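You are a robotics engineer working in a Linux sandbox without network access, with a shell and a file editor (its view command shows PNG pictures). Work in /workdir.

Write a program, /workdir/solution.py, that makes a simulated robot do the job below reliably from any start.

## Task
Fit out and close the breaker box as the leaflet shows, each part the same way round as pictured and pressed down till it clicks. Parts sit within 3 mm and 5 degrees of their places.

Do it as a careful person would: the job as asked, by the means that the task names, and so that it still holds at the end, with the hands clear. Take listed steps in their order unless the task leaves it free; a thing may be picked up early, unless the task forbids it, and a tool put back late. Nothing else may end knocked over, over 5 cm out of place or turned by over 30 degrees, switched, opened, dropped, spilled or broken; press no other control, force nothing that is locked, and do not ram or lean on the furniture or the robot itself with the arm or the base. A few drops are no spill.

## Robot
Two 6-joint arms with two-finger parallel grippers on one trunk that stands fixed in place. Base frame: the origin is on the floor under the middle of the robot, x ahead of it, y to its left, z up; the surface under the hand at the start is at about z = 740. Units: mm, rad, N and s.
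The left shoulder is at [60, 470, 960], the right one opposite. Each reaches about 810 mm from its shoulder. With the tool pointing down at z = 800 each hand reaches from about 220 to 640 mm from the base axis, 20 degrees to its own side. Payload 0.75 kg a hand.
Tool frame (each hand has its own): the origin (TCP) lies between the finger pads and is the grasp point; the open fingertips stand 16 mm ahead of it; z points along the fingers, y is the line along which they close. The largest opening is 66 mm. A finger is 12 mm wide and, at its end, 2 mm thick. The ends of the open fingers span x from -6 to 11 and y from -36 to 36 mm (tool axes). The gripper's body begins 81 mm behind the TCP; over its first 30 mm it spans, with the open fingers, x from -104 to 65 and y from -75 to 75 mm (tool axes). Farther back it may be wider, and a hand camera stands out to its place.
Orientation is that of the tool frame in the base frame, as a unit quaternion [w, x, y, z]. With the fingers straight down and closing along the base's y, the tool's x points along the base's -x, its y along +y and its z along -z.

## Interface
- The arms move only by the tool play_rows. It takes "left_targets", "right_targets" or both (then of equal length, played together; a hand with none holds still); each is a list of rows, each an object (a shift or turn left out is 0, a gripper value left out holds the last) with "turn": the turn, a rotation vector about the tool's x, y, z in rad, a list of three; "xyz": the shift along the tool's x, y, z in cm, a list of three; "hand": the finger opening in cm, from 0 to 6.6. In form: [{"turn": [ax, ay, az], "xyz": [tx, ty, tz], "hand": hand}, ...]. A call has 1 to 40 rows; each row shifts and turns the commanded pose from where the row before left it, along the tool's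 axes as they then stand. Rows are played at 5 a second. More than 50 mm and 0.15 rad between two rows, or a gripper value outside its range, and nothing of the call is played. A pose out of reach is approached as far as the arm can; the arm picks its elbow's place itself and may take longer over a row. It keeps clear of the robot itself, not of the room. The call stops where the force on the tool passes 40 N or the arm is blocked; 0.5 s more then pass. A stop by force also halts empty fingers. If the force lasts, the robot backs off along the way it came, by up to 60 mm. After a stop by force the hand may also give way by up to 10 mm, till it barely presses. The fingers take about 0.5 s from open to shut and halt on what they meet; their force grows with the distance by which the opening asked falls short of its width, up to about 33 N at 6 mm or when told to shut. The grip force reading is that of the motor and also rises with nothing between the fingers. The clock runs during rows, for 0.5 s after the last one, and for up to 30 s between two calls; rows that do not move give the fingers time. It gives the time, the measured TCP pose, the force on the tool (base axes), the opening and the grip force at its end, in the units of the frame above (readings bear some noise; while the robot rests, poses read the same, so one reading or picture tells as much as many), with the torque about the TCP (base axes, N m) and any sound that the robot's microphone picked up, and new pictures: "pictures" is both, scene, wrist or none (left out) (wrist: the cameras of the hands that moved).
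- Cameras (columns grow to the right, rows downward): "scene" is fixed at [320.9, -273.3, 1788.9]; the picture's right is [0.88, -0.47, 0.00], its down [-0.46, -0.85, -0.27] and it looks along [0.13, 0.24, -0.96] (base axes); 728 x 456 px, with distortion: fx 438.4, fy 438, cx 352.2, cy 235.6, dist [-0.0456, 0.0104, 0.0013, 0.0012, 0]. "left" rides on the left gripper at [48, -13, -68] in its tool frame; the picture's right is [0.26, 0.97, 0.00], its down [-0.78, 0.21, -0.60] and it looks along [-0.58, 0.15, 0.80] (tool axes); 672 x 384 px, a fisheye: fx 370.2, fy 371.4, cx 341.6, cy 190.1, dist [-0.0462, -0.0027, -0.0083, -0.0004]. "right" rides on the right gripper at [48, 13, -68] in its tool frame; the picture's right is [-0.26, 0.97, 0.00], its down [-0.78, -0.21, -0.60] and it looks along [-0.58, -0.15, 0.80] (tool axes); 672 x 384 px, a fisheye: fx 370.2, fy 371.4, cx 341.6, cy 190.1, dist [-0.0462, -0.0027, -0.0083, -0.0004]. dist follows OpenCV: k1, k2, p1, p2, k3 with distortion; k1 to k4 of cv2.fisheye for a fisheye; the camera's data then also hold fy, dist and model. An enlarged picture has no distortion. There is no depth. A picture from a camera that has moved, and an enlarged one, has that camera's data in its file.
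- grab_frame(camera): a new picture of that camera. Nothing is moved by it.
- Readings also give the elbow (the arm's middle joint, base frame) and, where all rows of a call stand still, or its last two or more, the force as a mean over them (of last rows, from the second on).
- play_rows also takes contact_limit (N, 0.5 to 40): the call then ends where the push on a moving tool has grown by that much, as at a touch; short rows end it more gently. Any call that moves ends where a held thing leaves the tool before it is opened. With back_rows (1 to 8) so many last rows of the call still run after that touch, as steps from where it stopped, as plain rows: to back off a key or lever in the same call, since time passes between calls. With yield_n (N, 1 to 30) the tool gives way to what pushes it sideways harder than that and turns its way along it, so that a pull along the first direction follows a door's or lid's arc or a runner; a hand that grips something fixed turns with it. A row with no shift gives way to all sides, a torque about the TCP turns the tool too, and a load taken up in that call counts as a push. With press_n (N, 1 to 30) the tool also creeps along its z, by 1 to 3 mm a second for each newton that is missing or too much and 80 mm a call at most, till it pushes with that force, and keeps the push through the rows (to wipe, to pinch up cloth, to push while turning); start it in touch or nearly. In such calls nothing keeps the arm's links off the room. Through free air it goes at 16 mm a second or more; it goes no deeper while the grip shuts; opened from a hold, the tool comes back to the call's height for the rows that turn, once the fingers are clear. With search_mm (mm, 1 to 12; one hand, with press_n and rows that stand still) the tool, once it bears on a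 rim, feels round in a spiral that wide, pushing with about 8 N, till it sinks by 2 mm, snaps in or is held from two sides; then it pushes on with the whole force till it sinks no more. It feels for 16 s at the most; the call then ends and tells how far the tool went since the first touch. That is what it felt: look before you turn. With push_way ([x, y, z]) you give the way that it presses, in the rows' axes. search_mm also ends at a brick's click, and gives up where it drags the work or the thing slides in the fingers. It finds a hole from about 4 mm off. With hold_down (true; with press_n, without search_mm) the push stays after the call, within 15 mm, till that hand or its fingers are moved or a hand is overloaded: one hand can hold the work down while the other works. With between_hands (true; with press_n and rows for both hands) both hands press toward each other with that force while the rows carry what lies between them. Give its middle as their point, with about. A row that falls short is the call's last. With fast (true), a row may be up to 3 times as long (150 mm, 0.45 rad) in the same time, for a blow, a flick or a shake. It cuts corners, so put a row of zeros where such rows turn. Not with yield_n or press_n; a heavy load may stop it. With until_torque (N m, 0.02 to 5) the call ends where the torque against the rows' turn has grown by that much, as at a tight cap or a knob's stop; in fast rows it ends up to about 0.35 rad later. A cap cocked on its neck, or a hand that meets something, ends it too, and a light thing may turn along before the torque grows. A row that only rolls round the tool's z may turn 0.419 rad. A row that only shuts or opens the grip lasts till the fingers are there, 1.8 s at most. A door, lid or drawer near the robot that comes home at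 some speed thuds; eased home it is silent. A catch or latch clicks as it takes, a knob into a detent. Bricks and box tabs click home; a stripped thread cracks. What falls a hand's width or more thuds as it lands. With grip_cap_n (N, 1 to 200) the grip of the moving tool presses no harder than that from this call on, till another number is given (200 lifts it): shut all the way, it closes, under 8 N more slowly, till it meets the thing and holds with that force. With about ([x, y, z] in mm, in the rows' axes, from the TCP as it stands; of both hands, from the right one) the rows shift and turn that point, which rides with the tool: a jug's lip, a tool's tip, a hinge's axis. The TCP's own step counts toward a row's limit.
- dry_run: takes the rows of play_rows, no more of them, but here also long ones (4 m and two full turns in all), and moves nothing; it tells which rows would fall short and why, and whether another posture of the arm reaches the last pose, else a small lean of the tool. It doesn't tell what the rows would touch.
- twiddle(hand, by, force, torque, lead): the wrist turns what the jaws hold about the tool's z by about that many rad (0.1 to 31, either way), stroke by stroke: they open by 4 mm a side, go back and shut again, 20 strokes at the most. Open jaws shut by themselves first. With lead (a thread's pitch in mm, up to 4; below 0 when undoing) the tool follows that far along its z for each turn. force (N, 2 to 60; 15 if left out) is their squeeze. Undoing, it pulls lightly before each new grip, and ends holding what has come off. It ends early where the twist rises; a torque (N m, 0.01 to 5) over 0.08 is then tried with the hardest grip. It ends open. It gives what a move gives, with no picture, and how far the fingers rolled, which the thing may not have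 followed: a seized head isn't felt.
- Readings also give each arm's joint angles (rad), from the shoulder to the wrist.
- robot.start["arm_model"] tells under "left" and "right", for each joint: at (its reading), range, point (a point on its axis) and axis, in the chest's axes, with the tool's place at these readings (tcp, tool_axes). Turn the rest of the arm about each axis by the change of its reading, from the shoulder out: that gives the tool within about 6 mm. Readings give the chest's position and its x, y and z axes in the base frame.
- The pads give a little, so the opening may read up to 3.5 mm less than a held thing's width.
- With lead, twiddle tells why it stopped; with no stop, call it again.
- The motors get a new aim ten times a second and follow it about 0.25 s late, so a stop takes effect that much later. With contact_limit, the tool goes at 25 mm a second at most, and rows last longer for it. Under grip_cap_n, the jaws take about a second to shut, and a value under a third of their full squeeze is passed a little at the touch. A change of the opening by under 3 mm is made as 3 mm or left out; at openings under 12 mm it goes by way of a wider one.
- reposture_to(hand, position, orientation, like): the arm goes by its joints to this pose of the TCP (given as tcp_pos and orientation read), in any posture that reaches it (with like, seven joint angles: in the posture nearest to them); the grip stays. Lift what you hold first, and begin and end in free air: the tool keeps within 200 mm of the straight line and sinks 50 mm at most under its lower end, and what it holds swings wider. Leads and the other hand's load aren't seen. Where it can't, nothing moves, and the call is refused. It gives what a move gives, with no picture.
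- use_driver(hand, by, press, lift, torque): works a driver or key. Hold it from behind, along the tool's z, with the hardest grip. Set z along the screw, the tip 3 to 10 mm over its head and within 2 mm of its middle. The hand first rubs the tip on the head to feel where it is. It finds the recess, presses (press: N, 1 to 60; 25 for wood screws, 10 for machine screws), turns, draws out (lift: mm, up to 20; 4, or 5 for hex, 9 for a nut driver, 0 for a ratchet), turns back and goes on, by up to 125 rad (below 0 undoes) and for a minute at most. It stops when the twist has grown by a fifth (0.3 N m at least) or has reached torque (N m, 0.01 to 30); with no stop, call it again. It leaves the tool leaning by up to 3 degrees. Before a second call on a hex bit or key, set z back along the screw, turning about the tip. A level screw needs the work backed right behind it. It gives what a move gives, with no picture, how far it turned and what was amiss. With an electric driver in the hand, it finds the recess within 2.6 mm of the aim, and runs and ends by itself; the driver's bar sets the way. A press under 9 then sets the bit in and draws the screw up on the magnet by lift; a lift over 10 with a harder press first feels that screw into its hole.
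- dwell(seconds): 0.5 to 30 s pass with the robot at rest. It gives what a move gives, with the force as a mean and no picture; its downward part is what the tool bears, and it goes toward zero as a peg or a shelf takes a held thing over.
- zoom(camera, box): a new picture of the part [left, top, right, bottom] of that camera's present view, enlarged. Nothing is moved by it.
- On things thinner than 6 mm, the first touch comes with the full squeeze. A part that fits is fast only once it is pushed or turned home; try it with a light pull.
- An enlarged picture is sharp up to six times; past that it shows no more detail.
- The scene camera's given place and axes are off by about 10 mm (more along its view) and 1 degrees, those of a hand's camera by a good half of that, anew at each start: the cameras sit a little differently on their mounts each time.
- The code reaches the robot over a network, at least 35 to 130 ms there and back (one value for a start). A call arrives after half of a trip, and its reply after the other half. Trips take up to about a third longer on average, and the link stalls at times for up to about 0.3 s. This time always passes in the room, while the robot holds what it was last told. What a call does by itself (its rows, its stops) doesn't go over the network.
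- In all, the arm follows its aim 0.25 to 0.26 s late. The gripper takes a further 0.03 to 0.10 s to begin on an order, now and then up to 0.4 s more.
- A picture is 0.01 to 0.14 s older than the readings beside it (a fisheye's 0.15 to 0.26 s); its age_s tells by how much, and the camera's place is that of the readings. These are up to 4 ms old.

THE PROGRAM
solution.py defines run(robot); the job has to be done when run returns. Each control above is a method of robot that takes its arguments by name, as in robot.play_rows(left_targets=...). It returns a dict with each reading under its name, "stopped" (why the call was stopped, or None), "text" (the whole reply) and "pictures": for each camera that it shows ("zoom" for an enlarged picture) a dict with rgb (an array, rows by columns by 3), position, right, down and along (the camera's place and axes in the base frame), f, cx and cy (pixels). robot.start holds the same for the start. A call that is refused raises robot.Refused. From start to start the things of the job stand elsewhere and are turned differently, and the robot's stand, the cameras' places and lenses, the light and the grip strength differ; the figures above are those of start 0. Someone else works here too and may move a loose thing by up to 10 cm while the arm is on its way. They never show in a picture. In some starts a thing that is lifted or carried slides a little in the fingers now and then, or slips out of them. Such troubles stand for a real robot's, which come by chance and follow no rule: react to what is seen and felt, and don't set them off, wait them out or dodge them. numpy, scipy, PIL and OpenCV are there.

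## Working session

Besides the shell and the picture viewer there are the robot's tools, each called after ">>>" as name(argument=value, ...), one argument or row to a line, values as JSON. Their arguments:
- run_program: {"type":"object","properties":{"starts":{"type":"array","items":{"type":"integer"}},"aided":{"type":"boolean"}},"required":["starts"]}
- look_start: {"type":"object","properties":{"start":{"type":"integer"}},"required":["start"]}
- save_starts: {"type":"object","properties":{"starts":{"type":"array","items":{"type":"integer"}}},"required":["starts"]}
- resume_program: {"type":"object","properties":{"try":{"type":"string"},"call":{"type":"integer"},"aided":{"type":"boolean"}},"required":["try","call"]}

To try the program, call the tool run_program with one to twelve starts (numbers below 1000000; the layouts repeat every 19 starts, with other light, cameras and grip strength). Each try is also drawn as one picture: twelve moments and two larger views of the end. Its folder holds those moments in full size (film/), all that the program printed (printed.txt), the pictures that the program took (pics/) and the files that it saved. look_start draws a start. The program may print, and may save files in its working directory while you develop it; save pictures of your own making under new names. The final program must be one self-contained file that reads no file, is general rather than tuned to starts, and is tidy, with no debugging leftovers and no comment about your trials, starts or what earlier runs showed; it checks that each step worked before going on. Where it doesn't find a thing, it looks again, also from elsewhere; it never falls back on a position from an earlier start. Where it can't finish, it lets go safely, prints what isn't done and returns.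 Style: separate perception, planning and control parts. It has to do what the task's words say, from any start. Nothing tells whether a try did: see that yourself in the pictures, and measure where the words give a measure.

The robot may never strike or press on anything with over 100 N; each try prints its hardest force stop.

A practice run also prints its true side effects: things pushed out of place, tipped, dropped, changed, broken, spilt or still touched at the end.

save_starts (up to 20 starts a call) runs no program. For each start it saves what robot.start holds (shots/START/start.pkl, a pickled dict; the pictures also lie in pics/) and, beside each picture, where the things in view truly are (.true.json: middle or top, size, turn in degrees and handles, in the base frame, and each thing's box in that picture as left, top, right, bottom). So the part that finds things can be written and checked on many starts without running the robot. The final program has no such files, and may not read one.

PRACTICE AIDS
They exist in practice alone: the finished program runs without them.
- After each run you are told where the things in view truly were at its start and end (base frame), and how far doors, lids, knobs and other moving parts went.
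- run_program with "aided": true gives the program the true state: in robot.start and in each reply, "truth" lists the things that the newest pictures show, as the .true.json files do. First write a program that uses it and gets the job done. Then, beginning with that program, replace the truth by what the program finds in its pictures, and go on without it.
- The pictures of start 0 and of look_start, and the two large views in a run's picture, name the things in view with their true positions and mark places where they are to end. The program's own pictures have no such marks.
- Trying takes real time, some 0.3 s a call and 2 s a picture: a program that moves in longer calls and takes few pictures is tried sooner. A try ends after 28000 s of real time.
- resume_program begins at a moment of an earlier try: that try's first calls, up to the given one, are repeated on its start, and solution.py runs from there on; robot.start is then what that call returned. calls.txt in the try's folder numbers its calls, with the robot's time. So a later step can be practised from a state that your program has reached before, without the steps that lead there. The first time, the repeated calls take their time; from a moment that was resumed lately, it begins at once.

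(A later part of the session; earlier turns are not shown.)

>>> run_program(
  starts=[191,194,195,196,197,198,199,200,201,202],
  aided=true,
)

```text
start 191: the program ran to its end; ended at 1672 s after 1134 calls; force stops 0; side effects: none; picture: runs/050_start191/film.png
truly, at the start (base frame, mm): neutral bar middle [480.0, -185.0, 763.0], turned -90.0 degrees; earth bar middle [480.0, -280.0, 763.0], turned -90.0 degrees; cable entry middle [418.0, -165.0, 757.0], turned -90.0 degrees; cable entry middle [375.0, -41.0, 753.0], turned -163.0 degrees; red-lever main switch middle [615.0, 365.0, 783.0], turned -90.0 degrees; blue-lever safety switch middle [667.0, 286.0, 766.0], turned 29.0 degrees; orange-lever breaker middle [475.0, 300.0, 783.0], turned -90.0 degrees; black-lever breaker middle [475.0, 400.0, 783.0], turned -90.0 degrees; black-lever breaker middle [475.0, 250.0, 783.0], turned -90.0 degrees; green-lever breaker middle [475.0, 350.0, 783.0], turned -90.0 degrees; green-lever breaker middle [475.0, 200.0, 783.0], turned -90.0 degrees; comb busbar middle [428.0, 20.0, 763.0], turned -90.0 degrees; front cover middle [610.0, -260.0, 778.0], turned -90.0 degrees; blanking plate middle [367.0, -291.0, 746.0], turned 173.0 degrees; blanking plate middle [401.0, -365.0, 754.0], turned 41.0 degrees; breaker box board middle [540.0, 20.0, 748.0], turned -90.0 degrees
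truly, at the end (base frame, mm): neutral bar middle [655.0, 67.0, 766.0], turned -90.0 degrees; earth bar middle [655.0, -29.0, 766.0], turned -90.0 degrees; cable entry middle [520.0, 79.0, 763.0], turned -90.0 degrees; cable entry middle [520.0, -41.0, 763.0], turned 90.0 degrees; red-lever main switch middle [597.0, 100.0, 789.0], turned -90.0 degrees; blue-lever safety switch middle [596.0, 65.0, 789.0], turned -90.0 degrees; orange-lever breaker middle [597.0, 37.0, 789.0], turned -90.0 degrees; black-lever breaker middle [597.0, 1.0, 790.0], turned -91.0 degrees; black-lever breaker middle [597.0, 19.0, 790.0], turned -90.0 degrees; green-lever breaker middle [597.0, -35.0, 790.0], turned -91.0 degrees; green-lever breaker middle [597.0, -17.0, 790.0], turned -91.0 degrees; comb busbar middle [561.0, 10.0, 799.0], turned -90.0 degrees; front cover middle [597.0, 19.0, 802.0], turned -90.0 degrees; blanking plate middle [597.0, -71.0, 820.0], turned -90.0 degrees; blanking plate middle [597.0, -53.0, 820.0], turned -90.0 degrees; brown carton left bottom flap middle [433.0, -875.0, 748.0], turned to 0.0 degrees (shut 90.0, open 0.0)
truly, parts that move: brown carton left bottom flap turns from 90 (shut) to 0 (open) degrees: 0 at the start, 0 to 0 on the way, 0 at the end
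The breaker box is fitted out and closed.

start 194: the program ran to its end; ended at 1239 s after 850 calls; force stops 0; side effects: none; picture: runs/050_start194/film.png
truly, at the start (base frame, mm): neutral bar middle [380.0, -135.0, 763.0], turned -90.0 degrees; earth bar middle [380.0, -230.0, 763.0], turned -90.0 degrees; cable entry middle [318.0, -115.0, 757.0], turned -90.0 degrees; cable entry middle [318.0, -180.0, 757.0], turned -90.0 degrees; red-lever main switch middle [589.0, 411.0, 766.0], turned -14.0 degrees; blue-lever safety switch middle [580.0, 299.0, 766.0], turned 47.0 degrees; orange-lever breaker middle [375.0, 350.0, 783.0], turned -90.0 degrees; black-lever breaker middle [375.0, 450.0, 783.0], turned -90.0 degrees; black-lever breaker middle [375.0, 300.0, 783.0], turned -90.0 degrees; green-lever breaker middle [375.0, 400.0, 783.0], turned -90.0 degrees; green-lever breaker middle [375.0, 250.0, 783.0], turned -90.0 degrees; comb busbar middle [328.0, 70.0, 763.0], turned -90.0 degrees; front cover middle [567.0, -268.0, 776.0], turned -95.0 degrees; blanking plate middle [318.0, -255.0, 754.0], turned -90.0 degrees; blanking plate middle [289.0, -330.0, 754.0], turned -15.0 degrees; breaker box board middle [440.0, 70.0, 748.0], turned -90.0 degrees
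truly, at the end (base frame, mm): neutral bar middle [552.0, 119.0, 766.0], turned -90.0 degrees; cable entry middle [418.0, 131.0, 763.0], turned -90.0 degrees; cable entry middle [418.0, 11.0, 763.0], turned 90.0 degrees; red-lever main switch middle [494.0, 152.0, 790.0], turned -90.0 degrees; blue-lever safety switch middle [494.0, 116.0, 790.0], turned -90.0 degrees; orange-lever breaker middle [494.0, 89.0, 790.0], turned -90.0 degrees; black-lever breaker middle [494.0, 53.0, 790.0], turned -90.0 degrees; black-lever breaker middle [494.0, 71.0, 790.0], turned -90.0 degrees; green-lever breaker middle [494.0, 17.0, 790.0], turned -90.0 degrees; green-lever breaker middle [494.0, 35.0, 790.0], turned -90.0 degrees; comb busbar middle [458.0, 62.0, 799.0], turned -90.0 degrees; front cover middle [494.0, 71.0, 802.0], turned -90.0 degrees; blanking plate middle [494.0, -1.0, 820.0], turned 90.0 degrees; blanking plate middle [494.0, -19.0, 820.0], turned -90.0 degrees; brown carton left bottom flap middle [333.0, -825.0, 748.0], turned to 0.0 degrees (shut 90.0, open 0.0); brown carton front bottom flap middle [329.0, -860.0, 742.0], turned to 0.0 degrees (shut 90.0, open 0.0)
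truly, parts that move: brown carton left bottom flap turns from 90 (shut) to 0 (open) degrees: 0 at the start, 0 to 0 on the way, 0 at the end; brown carton front bottom flap turns from 90 (shut) to 0 (open) degrees: 0 at the start, 0 to 0 on the way, 0 at the end
Setback: the safety switch is not where it was
The breaker box is fitted out and closed.

start 195: the program ran to its end; ended at 1914 s after 1216 calls; force stops 1, the hardest at 40 N; side effects: none; picture: runs/050_start195/film.png
truly, at the start (base frame, mm): neutral bar middle [480.0, -185.0, 763.0], turned -90.0 degrees; earth bar middle [491.0, -258.0, 754.0], turned -167.0 degrees; cable entry middle [418.0, -165.0, 757.0], turned -90.0 degrees; cable entry middle [368.0, -146.0, 752.0], turned 56.0 degrees; red-lever main switch middle [615.0, 365.0, 783.0], turned -90.0 degrees; blue-lever safety switch middle [712.0, 250.0, 764.0], turned 5.0 degrees; orange-lever breaker middle [475.0, 300.0, 783.0], turned -90.0 degrees; black-lever breaker middle [475.0, 400.0, 783.0], turned -90.0 degrees; black-lever breaker middle [475.0, 250.0, 783.0], turned -90.0 degrees; green-lever breaker middle [475.0, 350.0, 783.0], turned -90.0 degrees; green-lever breaker middle [475.0, 200.0, 783.0], turned -90.0 degrees; comb busbar middle [428.0, 20.0, 763.0], turned -90.0 degrees; front cover middle [610.0, -260.0, 778.0], turned -90.0 degrees; blanking plate middle [418.0, -305.0, 754.0], turned -90.0 degrees; blanking plate middle [369.0, -374.0, 751.0], turned 58.0 degrees; breaker box board middle [540.0, 20.0, 748.0], turned -90.0 degrees
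truly, at the end (base frame, mm): neutral bar middle [654.0, 67.0, 766.0], turned -89.0 degrees; earth bar middle [654.0, -29.0, 766.0], turned 90.0 degrees; cable entry middle [520.0, 79.0, 763.0], turned -90.0 degrees; cable entry middle [520.0, -41.0, 763.0], turned -90.0 degrees; red-lever main switch middle [596.0, 100.0, 789.0], turned -89.0 degrees; blue-lever safety switch middle [596.0, 65.0, 789.0], turned -89.0 degrees; orange-lever breaker middle [596.0, 37.0, 789.0], turned -90.0 degrees; black-lever breaker middle [596.0, 1.0, 790.0], turned -90.0 degrees; black-lever breaker middle [596.0, 19.0, 790.0], turned -90.0 degrees; green-lever breaker middle [596.0, -35.0, 790.0], turned -90.0 degrees; green-lever breaker middle [596.0, -17.0, 790.0], turned -90.0 degrees; comb busbar middle [561.0, 10.0, 799.0], turned -90.0 degrees; front cover middle [596.0, 19.0, 802.0], turned -90.0 degrees; blanking plate middle [596.0, -53.0, 820.0], turned 90.0 degrees; blanking plate middle [596.0, -71.0, 820.0], turned -90.0 degrees; brown carton left bottom flap middle [433.0, -875.0, 748.0], turned to 0.0 degrees (shut 90.0, open 0.0)
truly, parts that move: brown carton left bottom flap turns from 90 (shut) to 0 (open) degrees: 0 at the start, 0 to 0 on the way, 0 at the end
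Setback: the fingers were held up
Setback: the cable entry is not where it was
The breaker box is fitted out and closed.

start 196: the program ran to its end; ended at 1375 s after 959 calls; force stops 1, the hardest at 51 N; side effects: none; picture: runs/050_start196/film.png
truly, at the start (base frame, mm): neutral bar middle [380.0, -135.0, 763.0], turned -90.0 degrees; earth bar middle [380.0, -230.0, 763.0], turned -90.0 degrees; cable entry middle [318.0, -115.0, 757.0], turned -90.0 degrees; cable entry middle [318.0, -180.0, 757.0], turned -90.0 degrees; red-lever main switch middle [515.0, 415.0, 783.0], turned -90.0 degrees; blue-lever safety switch middle [578.0, 324.0, 766.0], turned -8.0 degrees; orange-lever breaker middle [375.0, 350.0, 783.0], turned -90.0 degrees; black-lever breaker middle [375.0, 450.0, 783.0], turned -90.0 degrees; black-lever breaker middle [375.0, 300.0, 783.0], turned -90.0 degrees; green-lever breaker middle [375.0, 400.0, 783.0], turned -90.0 degrees; green-lever breaker middle [375.0, 250.0, 783.0], turned -90.0 degrees; comb busbar middle [328.0, 70.0, 763.0], turned -90.0 degrees; front cover middle [510.0, -210.0, 778.0], turned -90.0 degrees; blanking plate middle [318.0, -255.0, 754.0], turned -90.0 degrees; blanking plate middle [306.0, -337.0, 754.0], turned -123.0 degrees; breaker box board middle [440.0, 70.0, 748.0], turned -90.0 degrees
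truly, at the end (base frame, mm): neutral bar middle [554.0, 116.0, 766.0], turned -90.0 degrees; earth bar middle [553.0, 20.0, 766.0], turned 91.0 degrees; cable entry middle [419.0, 129.0, 763.0], turned -90.0 degrees; cable entry middle [419.0, 9.0, 763.0], turned 90.0 degrees; red-lever main switch middle [496.0, 149.0, 790.0], turned -90.0 degrees; blue-lever safety switch middle [496.0, 113.0, 790.0], turned -90.0 degrees; orange-lever breaker middle [495.0, 86.0, 790.0], turned -90.0 degrees; black-lever breaker middle [495.0, 50.0, 790.0], turned -91.0 degrees; black-lever breaker middle [495.0, 68.0, 790.0], turned -91.0 degrees; green-lever breaker middle [495.0, 14.0, 790.0], turned -90.0 degrees; green-lever breaker middle [495.0, 33.0, 789.0], turned -91.0 degrees; comb busbar middle [460.0, 59.0, 799.0], turned -91.0 degrees; front cover middle [495.0, 68.0, 802.0], turned -90.0 degrees; blanking plate middle [495.0, -22.0, 820.0], turned 89.0 degrees; blanking plate middle [495.0, -4.0, 820.0], turned 90.0 degrees; brown carton left bottom flap middle [333.0, -825.0, 748.0], turned to 0.0 degrees (shut 90.0, open 0.0)
truly, parts that move: brown carton left bottom flap turns from 90 (shut) to 0 (open) degrees: 0 at the start, 0 to 0 on the way, 0 at the end
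Setback: the right arm was stopped: stopped in row 3 (right hand): the force on the tool passed its limit at 51 N (the readings are from after the stop); the commanded pose is now the measured one
Setback: the base does not go where it should
Setback: the cover is not where it was
The breaker box is fitted out and closed.

start 197: the program ran to its end; ended at 1134 s after 786 calls; force stops 0; side effects: none; picture: runs/050_start197/film.png
truly, at the start (base frame, mm): neutral bar middle [380.0, -285.0, 763.0], turned -90.0 degrees; earth bar middle [380.0, -380.0, 763.0], turned -90.0 degrees; cable entry middle [318.0, -265.0, 757.0], turned -90.0 degrees; cable entry middle [318.0, -330.0, 757.0], turned -90.0 degrees; red-lever main switch middle [542.0, 244.0, 786.0], turned -32.0 degrees; blue-lever safety switch middle [583.0, 130.0, 766.0], turned 35.0 degrees; orange-lever breaker middle [375.0, 200.0, 783.0], turned -90.0 degrees; black-lever breaker middle [375.0, 300.0, 783.0], turned -90.0 degrees; black-lever breaker middle [375.0, 150.0, 783.0], turned -90.0 degrees; green-lever breaker middle [375.0, 250.0, 783.0], turned -90.0 degrees; green-lever breaker middle [375.0, 100.0, 783.0], turned -90.0 degrees; comb busbar middle [329.0, -80.0, 763.0], turned -90.0 degrees; front cover middle [510.0, -360.0, 778.0], turned -90.0 degrees; blanking plate middle [318.0, -405.0, 754.0], turned -90.0 degrees; blanking plate middle [342.0, -496.0, 752.0], turned -61.0 degrees; breaker box board middle [440.0, -80.0, 748.0], turned -90.0 degrees
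truly, at the end (base frame, mm): neutral bar middle [553.0, -31.0, 766.0], turned -91.0 degrees; earth bar middle [553.0, -127.0, 766.0], turned 90.0 degrees; cable entry middle [419.0, -19.0, 763.0], turned 90.0 degrees; cable entry middle [419.0, -139.0, 763.0], turned -90.0 degrees; red-lever main switch middle [495.0, 2.0, 790.0], turned -90.0 degrees; blue-lever safety switch middle [495.0, -34.0, 790.0], turned -90.0 degrees; orange-lever breaker middle [495.0, -61.0, 790.0], turned -90.0 degrees; black-lever breaker middle [495.0, -97.0, 790.0], turned -90.0 degrees; black-lever breaker middle [495.0, -79.0, 790.0], turned -90.0 degrees; green-lever breaker middle [495.0, -133.0, 790.0], turned -90.0 degrees; green-lever breaker middle [495.0, -115.0, 789.0], turned -91.0 degrees; comb busbar middle [460.0, -88.0, 799.0], turned -90.0 degrees; front cover middle [495.0, -79.0, 802.0], turned -90.0 degrees; blanking plate middle [495.0, -151.0, 820.0], turned 90.0 degrees; blanking plate middle [496.0, -169.0, 820.0], turned 91.0 degrees; red tape gun middle [454.0, -781.0, 769.0], turned 10.0 degrees
The breaker box is fitted out and closed.

start 198: the program ran to its end; ended at 2544 s after 1826 calls; force stops 2, the hardest at 43 N; side effects: none; picture: runs/050_start198/film.png
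truly, at the start (base frame, mm): neutral bar middle [480.0, -135.0, 763.0], turned -90.0 degrees; earth bar middle [480.0, -230.0, 763.0], turned -90.0 degrees; cable entry middle [393.0, -86.0, 755.0], turned 0.0 degrees; cable entry middle [364.0, -27.0, 750.0], turned -66.0 degrees; red-lever main switch middle [686.0, 355.0, 766.0], turned -38.0 degrees; blue-lever safety switch middle [709.0, 270.0, 764.0], turned 0.0 degrees; orange-lever breaker middle [475.0, 350.0, 783.0], turned -90.0 degrees; black-lever breaker middle [475.0, 450.0, 783.0], turned -90.0 degrees; black-lever breaker middle [475.0, 300.0, 783.0], turned -90.0 degrees; green-lever breaker middle [475.0, 400.0, 783.0], turned -90.0 degrees; green-lever breaker middle [475.0, 250.0, 783.0], turned -90.0 degrees; comb busbar middle [428.0, 70.0, 763.0], turned -90.0 degrees; front cover middle [610.0, -210.0, 778.0], turned -90.0 degrees; blanking plate middle [418.0, -255.0, 754.0], turned -90.0 degrees; blanking plate middle [400.0, -361.0, 749.0], turned 91.0 degrees; breaker box board middle [540.0, 70.0, 748.0], turned -90.0 degrees
truly, at the end (base frame, mm): neutral bar middle [654.0, 117.0, 766.0], turned 90.0 degrees; earth bar middle [654.0, 21.0, 766.0], turned -90.0 degrees; cable entry middle [520.0, 129.0, 763.0], turned 90.0 degrees; cable entry middle [520.0, 9.0, 763.0], turned 89.0 degrees; red-lever main switch middle [596.0, 150.0, 790.0], turned -90.0 degrees; blue-lever safety switch middle [596.0, 114.0, 790.0], turned 91.0 degrees; orange-lever breaker middle [596.0, 87.0, 790.0], turned -89.0 degrees; black-lever breaker middle [596.0, 69.0, 790.0], turned -90.0 degrees; black-lever breaker middle [596.0, 51.0, 789.0], turned -90.0 degrees; green-lever breaker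 middle [596.0, 15.0, 790.0], turned -89.0 degrees; green-lever breaker middle [596.0, 33.0, 790.0], turned -89.0 degrees; comb busbar middle [563.0, 64.0, 805.0], turned -91.0 degrees; front cover middle [610.0, -210.0, 778.0], turned -90.0 degrees; blanking plate middle [418.0, -255.0, 754.0], turned -90.0 degrees; blanking plate middle [400.0, -361.0, 749.0], turned 91.0 degrees; brown carton left bottom flap middle [433.0, -825.0, 748.0], turned to 0.0 degrees (shut 90.0, open 0.0)
truly, parts that move: brown carton left bottom flap turns from 90 (shut) to 0 (open) degrees: 0 at the start, 0 to 0 on the way, 0 at the end
Setback: the fingers were held up
Setback: the busbar does not go home
Setback: the busbar does not go home
Setback: the left arm was stopped: stopped in row 1 (left hand): the force on the tool passed its limit at 43 N (the readings are from after the stop); the commanded pose is now the measured one
Setback: the busbar does not go home
Setback: the busbar does not click
Setback: the left arm was stopped: stopped in row 5 (left hand): the held thing left the tool; the commanded pose is now the measured one
Setback: the busbar is not where it was
Setback: the busbar is not where it was
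Setback: no busbar is to be seen
Setback: the busbar is not where it was
Giving up: too many setbacks.
Not done: fitting the busbar, fitting the cover, fitting the blanking plate, fitting the blanking plate

start 199: the program ran to its end; ended at 2136 s after 1344 calls; force stops 1, the hardest at 40 N; side effects: none; picture: runs/050_start199/film.png
truly, at the start (base frame, mm): neutral bar middle [466.0, -137.0, 754.0], turned -16.0 degrees; earth bar middle [480.0, -280.0, 763.0], turned -90.0 degrees; cable entry middle [367.0, -78.0, 747.0], turned 84.0 degrees; cable entry middle [410.0, -253.0, 755.0], turned 151.0 degrees; red-lever main switch middle [689.0, 369.0, 766.0], turned -9.0 degrees; blue-lever safety switch middle [683.0, 236.0, 766.0], turned -12.0 degrees; orange-lever breaker middle [475.0, 300.0, 783.0], turned -90.0 degrees; black-lever breaker middle [475.0, 400.0, 783.0], turned -90.0 degrees; black-lever breaker middle [475.0, 250.0, 783.0], turned -90.0 degrees; green-lever breaker middle [475.0, 350.0, 783.0], turned -90.0 degrees; green-lever breaker middle [475.0, 200.0, 783.0], turned -90.0 degrees; comb busbar middle [428.0, 20.0, 763.0], turned -90.0 degrees; front cover middle [668.0, -272.0, 778.0], turned -95.0 degrees; blanking plate middle [418.0, -305.0, 754.0], turned -90.0 degrees; blanking plate middle [407.0, -401.0, 751.0], turned -147.0 degrees; breaker box board middle [540.0, 20.0, 748.0], turned -90.0 degrees
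truly, at the end (base frame, mm): neutral bar middle [654.0, 67.0, 766.0], turned -90.0 degrees; earth bar middle [654.0, -29.0, 766.0], turned -90.0 degrees; cable entry middle [520.0, -41.0, 763.0], turned -90.0 degrees; cable entry middle [520.0, 79.0, 763.0], turned 90.0 degrees; red-lever main switch middle [596.0, 100.0, 790.0], turned -90.0 degrees; blue-lever safety switch middle [596.0, 64.0, 790.0], turned -90.0 degrees; orange-lever breaker middle [596.0, 37.0, 789.0], turned -91.0 degrees; black-lever breaker middle [596.0, 1.0, 790.0], turned -90.0 degrees; black-lever breaker middle [596.0, 19.0, 789.0], turned -90.0 degrees; green-lever breaker middle [596.0, -35.0, 790.0], turned -90.0 degrees; green-lever breaker middle [596.0, -17.0, 790.0], turned -90.0 degrees; comb busbar middle [561.0, 10.0, 799.0], turned -90.0 degrees; front cover middle [596.0, 19.0, 802.0], turned -90.0 degrees; blanking plate middle [596.0, -53.0, 820.0], turned 89.0 degrees; blanking plate middle [596.0, -71.0, 820.0], turned 90.0 degrees; brown carton left bottom flap middle [433.0, -875.0, 748.0], turned to 0.0 degrees (shut 90.0, open 0.0)
truly, parts that move: brown carton left bottom flap turns from 90 (shut) to 0 (open) degrees: 0 at the start, 0 to 0 on the way, 0 at the end
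Setback: the safety switch is not where it was
The breaker box is fitted out and closed.

start 200: the program ran to its end; ended at 1379 s after 916 calls; force stops 1, the hardest at 40 N; side effects: none; picture: runs/050_start200/film.png
truly, at the start (base frame, mm): neutral bar middle [430.0, -185.0, 763.0], turned -90.0 degrees; earth bar middle [430.0, -280.0, 763.0], turned -90.0 degrees; cable entry middle [368.0, -165.0, 757.0], turned -90.0 degrees; cable entry middle [368.0, -230.0, 757.0], turned -90.0 degrees; red-lever main switch middle [627.0, 381.0, 766.0], turned 55.0 degrees; blue-lever safety switch middle [571.0, 207.0, 786.0], turned 21.0 degrees; orange-lever breaker middle [425.0, 300.0, 783.0], turned -90.0 degrees; black-lever breaker middle [425.0, 400.0, 783.0], turned -90.0 degrees; black-lever breaker middle [425.0, 250.0, 783.0], turned -90.0 degrees; green-lever breaker middle [425.0, 350.0, 783.0], turned -90.0 degrees; green-lever breaker middle [425.0, 200.0, 783.0], turned -90.0 degrees; comb busbar middle [379.0, 20.0, 763.0], turned -90.0 degrees; front cover middle [560.0, -260.0, 778.0], turned -90.0 degrees; blanking plate middle [368.0, -305.0, 754.0], turned -90.0 degrees; blanking plate middle [348.0, -384.0, 754.0], turned -105.0 degrees; breaker box board middle [490.0, 20.0, 748.0], turned -90.0 degrees
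truly, at the end (base frame, mm): neutral bar middle [604.0, 67.0, 766.0], turned -90.0 degrees; earth bar middle [604.0, -29.0, 766.0], turned -91.0 degrees; cable entry middle [470.0, 79.0, 763.0], turned -90.0 degrees; cable entry middle [470.0, -41.0, 763.0], turned 90.0 degrees; red-lever main switch middle [546.0, 100.0, 790.0], turned -90.0 degrees; blue-lever safety switch middle [546.0, 64.0, 790.0], turned -90.0 degrees; orange-lever breaker middle [546.0, 37.0, 789.0], turned -91.0 degrees; black-lever breaker middle [546.0, 1.0, 790.0], turned -90.0 degrees; black-lever breaker middle [546.0, 19.0, 790.0], turned -90.0 degrees; green-lever breaker middle [546.0, -17.0, 790.0], turned -90.0 degrees; green-lever breaker middle [546.0, -35.0, 790.0], turned -90.0 degrees; comb busbar middle [511.0, 10.0, 799.0], turned -90.0 degrees; front cover middle [546.0, 19.0, 802.0], turned -90.0 degrees; blanking plate middle [546.0, -53.0, 820.0], turned 91.0 degrees; blanking plate middle [546.0, -71.0, 820.0], turned 91.0 degrees; brown carton left bottom flap middle [383.0, -875.0, 748.0], turned to 0.0 degrees (shut 90.0, open 0.0)
truly, parts that move: brown carton left bottom flap turns from 90 (shut) to 0 (open) degrees: 0 at the start, 0 to 0 on the way, 0 at the end
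Setback: the blanking plate does not go home
The breaker box is fitted out and closed.

start 201: the program ran to its end; ended at 1980 s after 1238 calls; force stops 1, the hardest at 40 N; side effects: none; picture: runs/050_start201/film.png
truly, at the start (base frame, mm): neutral bar middle [480.0, -185.0, 763.0], turned -90.0 degrees; earth bar middle [472.0, -238.0, 754.0], turned -177.0 degrees; cable entry middle [401.0, -36.0, 755.0], turned -86.0 degrees; cable entry middle [409.0, -153.0, 755.0], turned 166.0 degrees; red-lever main switch middle [615.0, 365.0, 783.0], turned -90.0 degrees; blue-lever safety switch middle [701.0, 363.0, 766.0], turned -6.0 degrees; orange-lever breaker middle [475.0, 300.0, 783.0], turned -90.0 degrees; black-lever breaker middle [475.0, 400.0, 783.0], turned -90.0 degrees; black-lever breaker middle [475.0, 250.0, 783.0], turned -90.0 degrees; green-lever breaker middle [475.0, 350.0, 783.0], turned -90.0 degrees; green-lever breaker middle [475.0, 200.0, 783.0], turned -90.0 degrees; comb busbar middle [428.0, 20.0, 763.0], turned -90.0 degrees; front cover middle [610.0, -260.0, 778.0], turned -90.0 degrees; blanking plate middle [418.0, -305.0, 754.0], turned -90.0 degrees; blanking plate middle [440.0, -372.0, 754.0], turned -9.0 degrees; breaker box board middle [540.0, 20.0, 748.0], turned -90.0 degrees
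truly, at the end (base frame, mm): neutral bar middle [654.0, 67.0, 766.0], turned -90.0 degrees; earth bar middle [654.0, -29.0, 766.0], turned 90.0 degrees; cable entry middle [520.0, 79.0, 763.0], turned 90.0 degrees; cable entry middle [520.0, -41.0, 763.0], turned -90.0 degrees; red-lever main switch middle [596.0, 100.0, 790.0], turned -90.0 degrees; blue-lever safety switch middle [596.0, 65.0, 789.0], turned -90.0 degrees; orange-lever breaker middle [597.0, 38.0, 789.0], turned -89.0 degrees; black-lever breaker middle [596.0, 19.0, 790.0], turned -90.0 degrees; black-lever breaker middle [596.0, 1.0, 790.0], turned -91.0 degrees; green-lever breaker middle [596.0, -35.0, 790.0], turned -91.0 degrees; green-lever breaker middle [596.0, -17.0, 790.0], turned -91.0 degrees; comb busbar middle [561.0, 10.0, 799.0], turned -90.0 degrees; front cover middle [596.0, 19.0, 802.0], turned -90.0 degrees; blanking plate middle [596.0, -71.0, 820.0], turned 90.0 degrees; blanking plate middle [596.0, -53.0, 820.0], turned -90.0 degrees; brown carton left bottom flap middle [433.0, -875.0, 748.0], turned to 0.0 degrees (shut 90.0, open 0.0)
truly, parts that move: brown carton left bottom flap turns from 90 (shut) to 0 (open) degrees: 0 at the start, 0 to 0 on the way, 0 at the end
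The breaker box is fitted out and closed.

start 202: the program ran to its end; ended at 2041 s after 1331 calls; force stops 0; side effects: none; picture: runs/050_start202/film.png
truly, at the start (base frame, mm): neutral bar middle [480.0, -235.0, 763.0], turned -90.0 degrees; earth bar middle [480.0, -330.0, 763.0], turned -90.0 degrees; cable entry middle [475.0, -77.0, 755.0], turned -164.0 degrees; cable entry middle [366.0, -152.0, 747.0], turned 88.0 degrees; red-lever main switch middle [698.0, 287.0, 766.0], turned 0.0 degrees; blue-lever safety switch middle [701.0, 198.0, 766.0], turned 0.0 degrees; orange-lever breaker middle [475.0, 250.0, 783.0], turned -90.0 degrees; black-lever breaker middle [475.0, 350.0, 783.0], turned -90.0 degrees; black-lever breaker middle [475.0, 200.0, 783.0], turned -90.0 degrees; green-lever breaker middle [475.0, 300.0, 783.0], turned -90.0 degrees; green-lever breaker middle [475.0, 150.0, 783.0], turned -90.0 degrees; comb busbar middle [429.0, -30.0, 763.0], turned -90.0 degrees; front cover middle [610.0, -310.0, 778.0], turned -90.0 degrees; blanking plate middle [418.0, -355.0, 754.0], turned -90.0 degrees; blanking plate middle [395.0, -453.0, 751.0], turned -6.0 degrees; breaker box board middle [540.0, -30.0, 748.0], turned -90.0 degrees
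truly, at the end (base frame, mm): cable entry middle [521.0, -88.0, 763.0], turned -90.0 degrees; cable entry middle [521.0, 32.0, 763.0], turned -90.0 degrees; red-lever main switch middle [597.0, 53.0, 789.0], turned -90.0 degrees; blue-lever safety switch middle [597.0, 17.0, 790.0], turned -91.0 degrees; orange-lever breaker middle [597.0, -10.0, 790.0], turned -91.0 degrees; black-lever breaker middle [597.0, -46.0, 790.0], turned -90.0 degrees; black-lever breaker middle [597.0, -28.0, 790.0], turned -91.0 degrees; green-lever breaker middle [597.0, -64.0, 790.0], turned -90.0 degrees; green-lever breaker middle [597.0, -82.0, 790.0], turned -90.0 degrees; comb busbar middle [562.0, -37.0, 799.0], turned -90.0 degrees; front cover middle [597.0, -28.0, 802.0], turned -90.0 degrees; blanking plate middle [597.0, -100.0, 820.0], turned 90.0 degrees; blanking plate middle [597.0, -118.0, 820.0], turned -91.0 degrees; brown carton left bottom flap middle [433.0, -925.0, 748.0], turned to 0.0 degrees (shut 90.0, open 0.0); brown carton front bottom flap middle [429.0, -960.0, 742.0], turned to 0.0 degrees (shut 90.0, open 0.0)
truly, parts that move: brown carton left bottom flap turns from 90 (shut) to 0 (open) degrees: 0 at the start, 0 to 0 on the way, 0 at the end; brown carton front bottom flap turns from 90 (shut) to 0 (open) degrees: 0 at the start, 0 to 0 on the way, 0 at the end
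Setback: the main switch had to be pushed free
The breaker box is fitted out and closed.
```

```bash
cd /workdir; grep -E "=====|SETBACK|CRASH" runs/050_start198/log.txt | cut -c1-150; cat lg.sh; awk '/=====.*safety/{f=1} /=====.*orange/{f=0} f' runs/050_start198/log.txt | grep -vE "glance|lower|stray|travel" | cut -c1-220; grep survey runs/050_start198/log.txt | grep -o "<safety[^>]*>"
```

```text
66 ===== t=96 real=99 cpu=15 mem=266 cable entry
139 ===== t=205 real=208 cpu=19 mem=266 cable entry
353 ===== t=553 real=571 cpu=31 mem=266 neutral bar
519 ===== t=811 real=848 cpu=43 mem=266 earth bar
551 ===== t=854 real=895 cpu=45 mem=266 main switch
641 ===== t=980 real=1021 cpu=51 mem=266 safety switch
710 SETBACK the fingers were held up 
764 ===== t=1190 real=1210 cpu=59 mem=266 orange breaker
798 ===== t=1228 real=1254 cpu=62 mem=266 black breaker
832 ===== t=1273 real=1304 cpu=64 mem=266 black breaker
866 ===== t=1311 real=1350 cpu=67 mem=266 green breaker
905 ===== t=1359 real=1403 cpu=69 mem=266 green breaker
942 ===== t=1402 real=1451 cpu=72 mem=266 busbar
1069 SETBACK the busbar does not go home 
1203 SETBACK the busbar does not go home 
1302 SETBACK the left arm was stopped: stopped in row 1 (left hand): the force on the tool passed its limit at 43 N (the readings are from after the s
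1438 SETBACK the busbar does not go home 
1621 SETBACK the busbar does not click 
1649 SETBACK the left arm was stopped: stopped in row 5 (left hand): the held thing left the tool; the commanded pose is now the measured one 
1673 SETBACK the busbar is not where it was 
1697 SETBACK the busbar is not where it was 
1774 SETBACK no busbar is to be seen 
1798 SETBACK the busbar is not where it was 
1798 ===== t=2494 real=2802 cpu=155 mem=266 nest
#!/bin/sh
# lg.sh run from to [grep -v pattern]
awk -v a=$2 -v b=$3 '{n=($1=="!!")?$2:$1} n+0>=a && n+0<=b' runs/$1/log.txt | grep -vE "${4:-XXXX}|stops so far" | sed -E 's/ +/ /g; s/\[ /[/g; s/ \]/]/g; s/\.([] ])/\1/g' | cut -c1-150
641 ===== t=980 real=1021 cpu=51 mem=266 safety switch
643   base? 0.52 0.49 [-1.7 -0.8  0. ] <base [-56.  -1.  25.] t3/3 err [-0.   0.2 -0.3] dy0> v643
648   fit [0.9 0.9] [0. 0.] [1. 1.] [0.9 1. ] 0.50
648   lying <safety  [169. 199.  16.] t100/99 err [-0.1 -0.5  0.1]> v648 left 38.00 11.53
652 at grasp [ 0.  -0.3 -0.7] [-6.   0.9  2.4]
653 gripped 38.00 37.60 [ 1.2 -0.4  2.3]
654   lifted 30 [-0.1  0.6 26.5]
656   held 0.45 0.15 0.50 0.28 | 2.21 7.47 2.62 3.65
656   carrying <safety  [169. 200.  44.] t100/99 err [-0.3 -0.5  0.6]> v656
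656   shift in hand [ 1.7 -0.1 -0.6  0.   0.6 -0.2]
656 put False [ -97.1 -218.    17.9] [0. 1. 0.]
662   held 0.57 0.48 0.61 0.53 | 2.20 2.92 2.53 2.62
662   carrying <safety  [ -79. -186.   26.] t90/89 err [-0.5 -0.4 -0. ]> v662
662 lined up [ 0.1  1.  -3.9]
676   fit [0.9] [0.2] [1.] [1.] 0.57
676   lying <safety  [ -79. -188.   18.] t92/90 err [ 0.1  0.1 -0.1]> v676 right 45.00 6.18
683 at grasp [ 0.8 -0.  -0.4] [-6.2 -6.4  2.8]
684 gripped 45.00 44.50 [ 1.  -0.2 -1.8]
685   lifted 30 [ 1.6  1.5 29.3]
687   held 0.56 0.36 0.38 0.25 | 0.63 2.04 2.04 0.81
687   carrying <safety  [ -77. -187.   46.] t90/90 err [ 0.4 -0.6  0.2]> v687
687   shift in hand [ 0.5 -0.1  1.  -0.5  1.2 -0.3]
687 put False [ -49.  -205.1   17.9] [0. 1. 0.]
691   held 0.53 0.35 0.53 0.25 | 0.66 2.26 0.69 1.22
691   carrying <safety  [ -81. -189.   27.] t90/89 err [ 0.2 -0.7  0.4]> v691
691 lined up [-1.3 -1.2 -2.6]
705   fit [0.9] [0.1] [0.8] [1.] 0.38
705   lying <safety  [ -79. -187.   18.] t91/90 err [-0.1 -0.4 -0.1]> v705 left 45.00 2.73
710 at grasp [ 0.3 -1.2  5.2] [-5.4 10.3  9.8]
710 SETBACK the fingers were held up 
717   base? 0.51 0.48 [-0.3 -0.2  0.2] <base [-56.  -1.  25.] t3> v717
726   fit [0.9] [0.2] [1.] [1.] 0.50
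727   fit [0.6] [0.9] [0.9] [1.] 0.47
727 survey v727 <cover [  70. -280.   32.] t0/0 err [-0.2  0.4  2.1] dy0> <safety  [ -79. -187.   19.] t90/90 err [-0.3 -0.3  0.8]> <orange  [-65. 280.  37.] t1/0 err [-0.2 -0.4  2. ] dy0> <green b [-65. 330.  37.] t1/0 
729   base? 0.51 0.48 [-0.3 -0.2  0.1] <base [-56.  -1.  25.] t3> v729
734   fit [0.9 0.9] [0.2 0.2] [1. 1.] [1. 1.] 0.50
734   lying <safety  [ -79. -187.   18.] t90/90 err [-0.2 -0.4 -0.2]> v734 left 45.00 3.92
739 at grasp [0.  0.1 1.4] [0.1 1.3 0.8]
740 gripped 45.00 44.50 [0.1 0.5 1.3]
741   lifted 30 [-1.5  1.8 25.4]
743   held 0.56 0.51 0.56 0.49 0.08 | 0.96 0.96 0.96 0.97 19.93
743   carrying <safety  [ -80. -185.   43.] t90/90 err [ 0.5 -0.  -0.4]> v743
743   shift in hand [-0.5 -0.  -0.1 -0.  -0.2  1. ]
743 put True [-57.1  44.5  10.9] [-0.1  0.   1. ]
748   held 0.31 0.30 0.32 0.06 | 0.98 0.99 0.99 8.70
748   carrying <safety  [-55.  40. 120.] t3/3 err [-0.5 -1.   0.3] dy0> v748
748 lined up [-0.1  1.  -2.2]
752   held 0.36 0.35 | 0.87 0.61
752   carrying <safety  [-56.  44.  54.] t3/4 err [-0.2 -0.6 -0.5] dy-1> v752
753 lined up [-0.4 -0.3 -0.6]
758   press 10.00 [ 0.8 -0.2  0.9] [-3.1 -0.2 12.8] 44.50
759   press 14.00 [ 0.7 -0.1  0.9] [ 1.   0.3 16.9] 44.50
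760   press 18.00 [1.1 0.3 0.5] [-3.1 -0.7 19.9] 44.50
   !! 761 ['heard: snap'] None
761   press 22.00 [ 0.6  0.6 -0.4] [ 3.4 -1.9 21.2] 44.50
<safety  [169. 200.  16.] t100/99 err [-0.3 -0.5 -0.2]>
<safety  [ -79. -187.   19.] t90/90 err [-0.3 -0.3  0.8]>
```

```bash
cd /workdir && grep -E "=====|SETBACK|CRASH" runs/050_start196/log.txt | cut -c1-150; grep -B32 -A25 "limit at 51" runs/050_start196/log.txt | grep -vE "stray|  fit" | cut -c1-200 | head -90
```

```text
71 ===== t=108 real=110 cpu=16 mem=263 cable entry
112 ===== t=173 real=174 cpu=18 mem=263 cable entry
153 ===== t=241 real=243 cpu=20 mem=263 neutral bar
214 ===== t=335 real=330 cpu=24 mem=263 earth bar
280 ===== t=457 real=444 cpu=27 mem=263 main switch
327 ===== t=508 real=510 cpu=30 mem=263 safety switch
428 ===== t=674 real=677 cpu=36 mem=263 orange breaker
473 ===== t=729 real=749 cpu=39 mem=263 black breaker
519 ===== t=785 real=820 cpu=43 mem=263 black breaker
561 ===== t=839 real=888 cpu=46 mem=263 green breaker
605 ===== t=893 real=952 cpu=50 mem=263 green breaker
650 ===== t=946 real=1024 cpu=54 mem=263 busbar
681 ===== t=984 real=1065 cpu=57 mem=263 cover
697 SETBACK the right arm was stopped: stopped in row 3 (right hand): the force on the tool passed its limit at 51 N (the readings are from after the 
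782 SETBACK the base does not go where it should 
804 SETBACK the cover is not where it was 
879 ===== t=1248 real=1325 cpu=72 mem=263 blanking plate
918 ===== t=1311 real=1385 cpu=75 mem=263 blanking plate
955 ===== t=1362 real=1441 cpu=77 mem=263 nest
663   lifted 30 [-0.9  0.6 28.6]
665 glance left 0.44 711 [0.9 0.3 0. ] base [54.4  1.2  0.9] [ 0.2  0.5 -0.1]
665   held 0.31 0.17 0.38 0.35 | 0.70 6.08 0.60 6.34
665   way round 0.37 0.35 0.14
665   carrying <busbar [-111.    1.   44.] t2/0 err [ 0.7 -0.5  0.2] dy0> v665
665   shift in hand [ 0.2  0.1 -0.1 -0.1  1.2 -0.2]
665 put True [19.3 -8.  36.1] [-0.  0.  1.]
667 travel left [ 0.1 -0.4 -0.9] reach 532.76
670 glance left 0.51 846 [-0.2 -0.3 -0.2] base [53.7  1.5  0.9] [ 0.3  0.5 -0.2]
670   held 0.32 0.19 0.41 0.27 | 0.78 6.37 0.68 5.37
670   way round 0.40 0.37 0.17
670   carrying <busbar [19. -9. 64.] t0/3 err [ 0.3  0.4 -0.5] dy-0> v670
671 lined up [ 0.1 -0.3 -0.3]
672   lower 8.94 [-0.3  0.8  7.8] [-4.7  5.5  3.3]
673   lower 6.21 [ 0.1 -0.1  6.3] [-3.6  5.1  3.2]
674   lower 3.47 [ 0.5 -0.8  5.3] [-1.5  3.1  3. ]
675   lower 0.74 [ 0.4 -0.7  2.6] [-2.3  2.6  5.8]
676   lower -2.00 [ 0.8 -0.9  2. ] [-3.7  4.1  6.4]
677   press 10.00 [-0.4  0.2 -0.5] [ 0.7 -1.9 11.2] 16.90
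   !! 678 ['heard: snap'] None
678   press 14.00 [ 0.  -0.6 -0.4] [ 5.7 -6.  17.7] 16.90
681 ===== t=984 real=1065 cpu=57 mem=263 cover
683   base? 0.44 0.42 [0.1 0.4 0.1] <base [54.  2. 20.] t1/0 err [-0.1  0.8  0.9] dy0> v683
686 travel left [-0.2 -0.6  3. ] reach 374.26
689 travel right [0.7 1.4 0.3] reach 407.12
691 glance right 0.55 704 [-0.8  1.   0. ] base [54.1  1.2  0.9] [ 0.3  0.5 -0.1]
691   lying <cover [  70. -280.   30.] t0/0 err [-0.3  0.3  0.2] dy-0> v691 right 8.00 0.54
694   lower 5.00 [0.5 0.3 5.4] [-1.2 -0.3  3.9]
695   lower 2.50 [0.1 0.  2.2] [-2.6 -1.4  5.1]
696   lower 0.00 [ 0.4 -0.5  0.6] [-1.2 -0.6  0.8]
696 at grasp [ 0.4 -0.5  0.6] [-1.2 -0.6  0.8]
   !! 697 ['stopped in row 3 (right hand): the force on the tool passed its limit at 51 N (the readings are from after the stop); the commanded pose is now the measured one'] stopped in row 3 (right h
697 SETBACK the right arm was stopped: stopped in row 3 (right hand): the force on the tool passed its limit at 51 N (the readings are from after the stop); the commanded pose is now the measured one 
703 travel right [-2.1  0.3 -1.4] reach 372.80
704   base? 0.46 0.44 [-3.8  0.3  0.1] <base [50.  1. 20.] t1> v704
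713 survey v713 <cover [  73. -280.   30.] t0/0 err [-0.3  1.4  0.3] dy-0> <blankin [-122. -325.    6.] t0/0 err [ 7.6 -0.7 -0.1] dy3> <blankin [-135. -407.    6.] t4/0 err [ 8.3 -1.9  0. ] dy6>
715   base? 0.46 0.44 [-0.1  0.1  0.1] <base [50.  2. 20.] t1> v715
718 travel left [-3.3  1.1 -4. ] reach 511.24
720 glance left 0.31 766 [ 1.  -0.6 -0.3] base [51.9  1.1  1. ] [ 0.3  0.4 -0.3]
725   lower 4.20 [ 0.3 -0.4  4.8] [-2.   2.7  3.4]
726   lower 2.10 [ 0.3 -0.1  2.8] [-1.4  1.2  4. ]
727   lower 0.00 [ 0.5 -0.3  1.3] [-2.5  2.3  2.7]
727 at grasp [ 0.5 -0.3  1.3] [-2.5  2.3  2.7]
728 gripped 3.00 2.60 [ 0.1 -1.3  1.3]
729   haul [0. 0. 0.] [-4.7  1.2 -1.3] [-15.3  15.3   7.2] 2.60
730   haul [ 2.8 -0.7  0.8] [-4.4  0.9 -1. ] [-19.1  18.    7.2] 2.60
731   haul [ 5.5 -1.3  1.4] [-4.2  0.4 -1. ] [-17.2  15.2   7.9] 2.60
732   haul [ 8.  -1.5  2. ] [-3.5  0.7 -1.1] [-19.3  17.9   7.6] 2.60
733   haul [10.  -2.   2.6] [-3.5  0.7 -1.1] [-23.   19.5   4. ] 2.60
734   haul [12.1 -2.4  3.2] [-0.7 -2.   0.2] [-15.9  11.2  -4.6] 2.60
735   haul [12.6 -1.2  3.1] [-0.3 -3.4  0.9] [ 3.1 -6.7 -5.5] 2.60
736   haul [12.7  0.8  2.6] [ 0.6 -3.   0.9] [-16.8  12.    5.5] 2.60
737   haul [12.4  2.6  2.1] [ 0.6 -3.   0.9] [-12.    5.8   6. ] 2.60
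738   haul [12.1  4.4  1.5] [ 0.4 -3.1  0.8] [-13.8   7.7   4.1] 2.60
739   haul [11.8  6.3  1. ] [ 0.7 -2.7  0.9] [-18.3  10.4   2.5] 2.60
```

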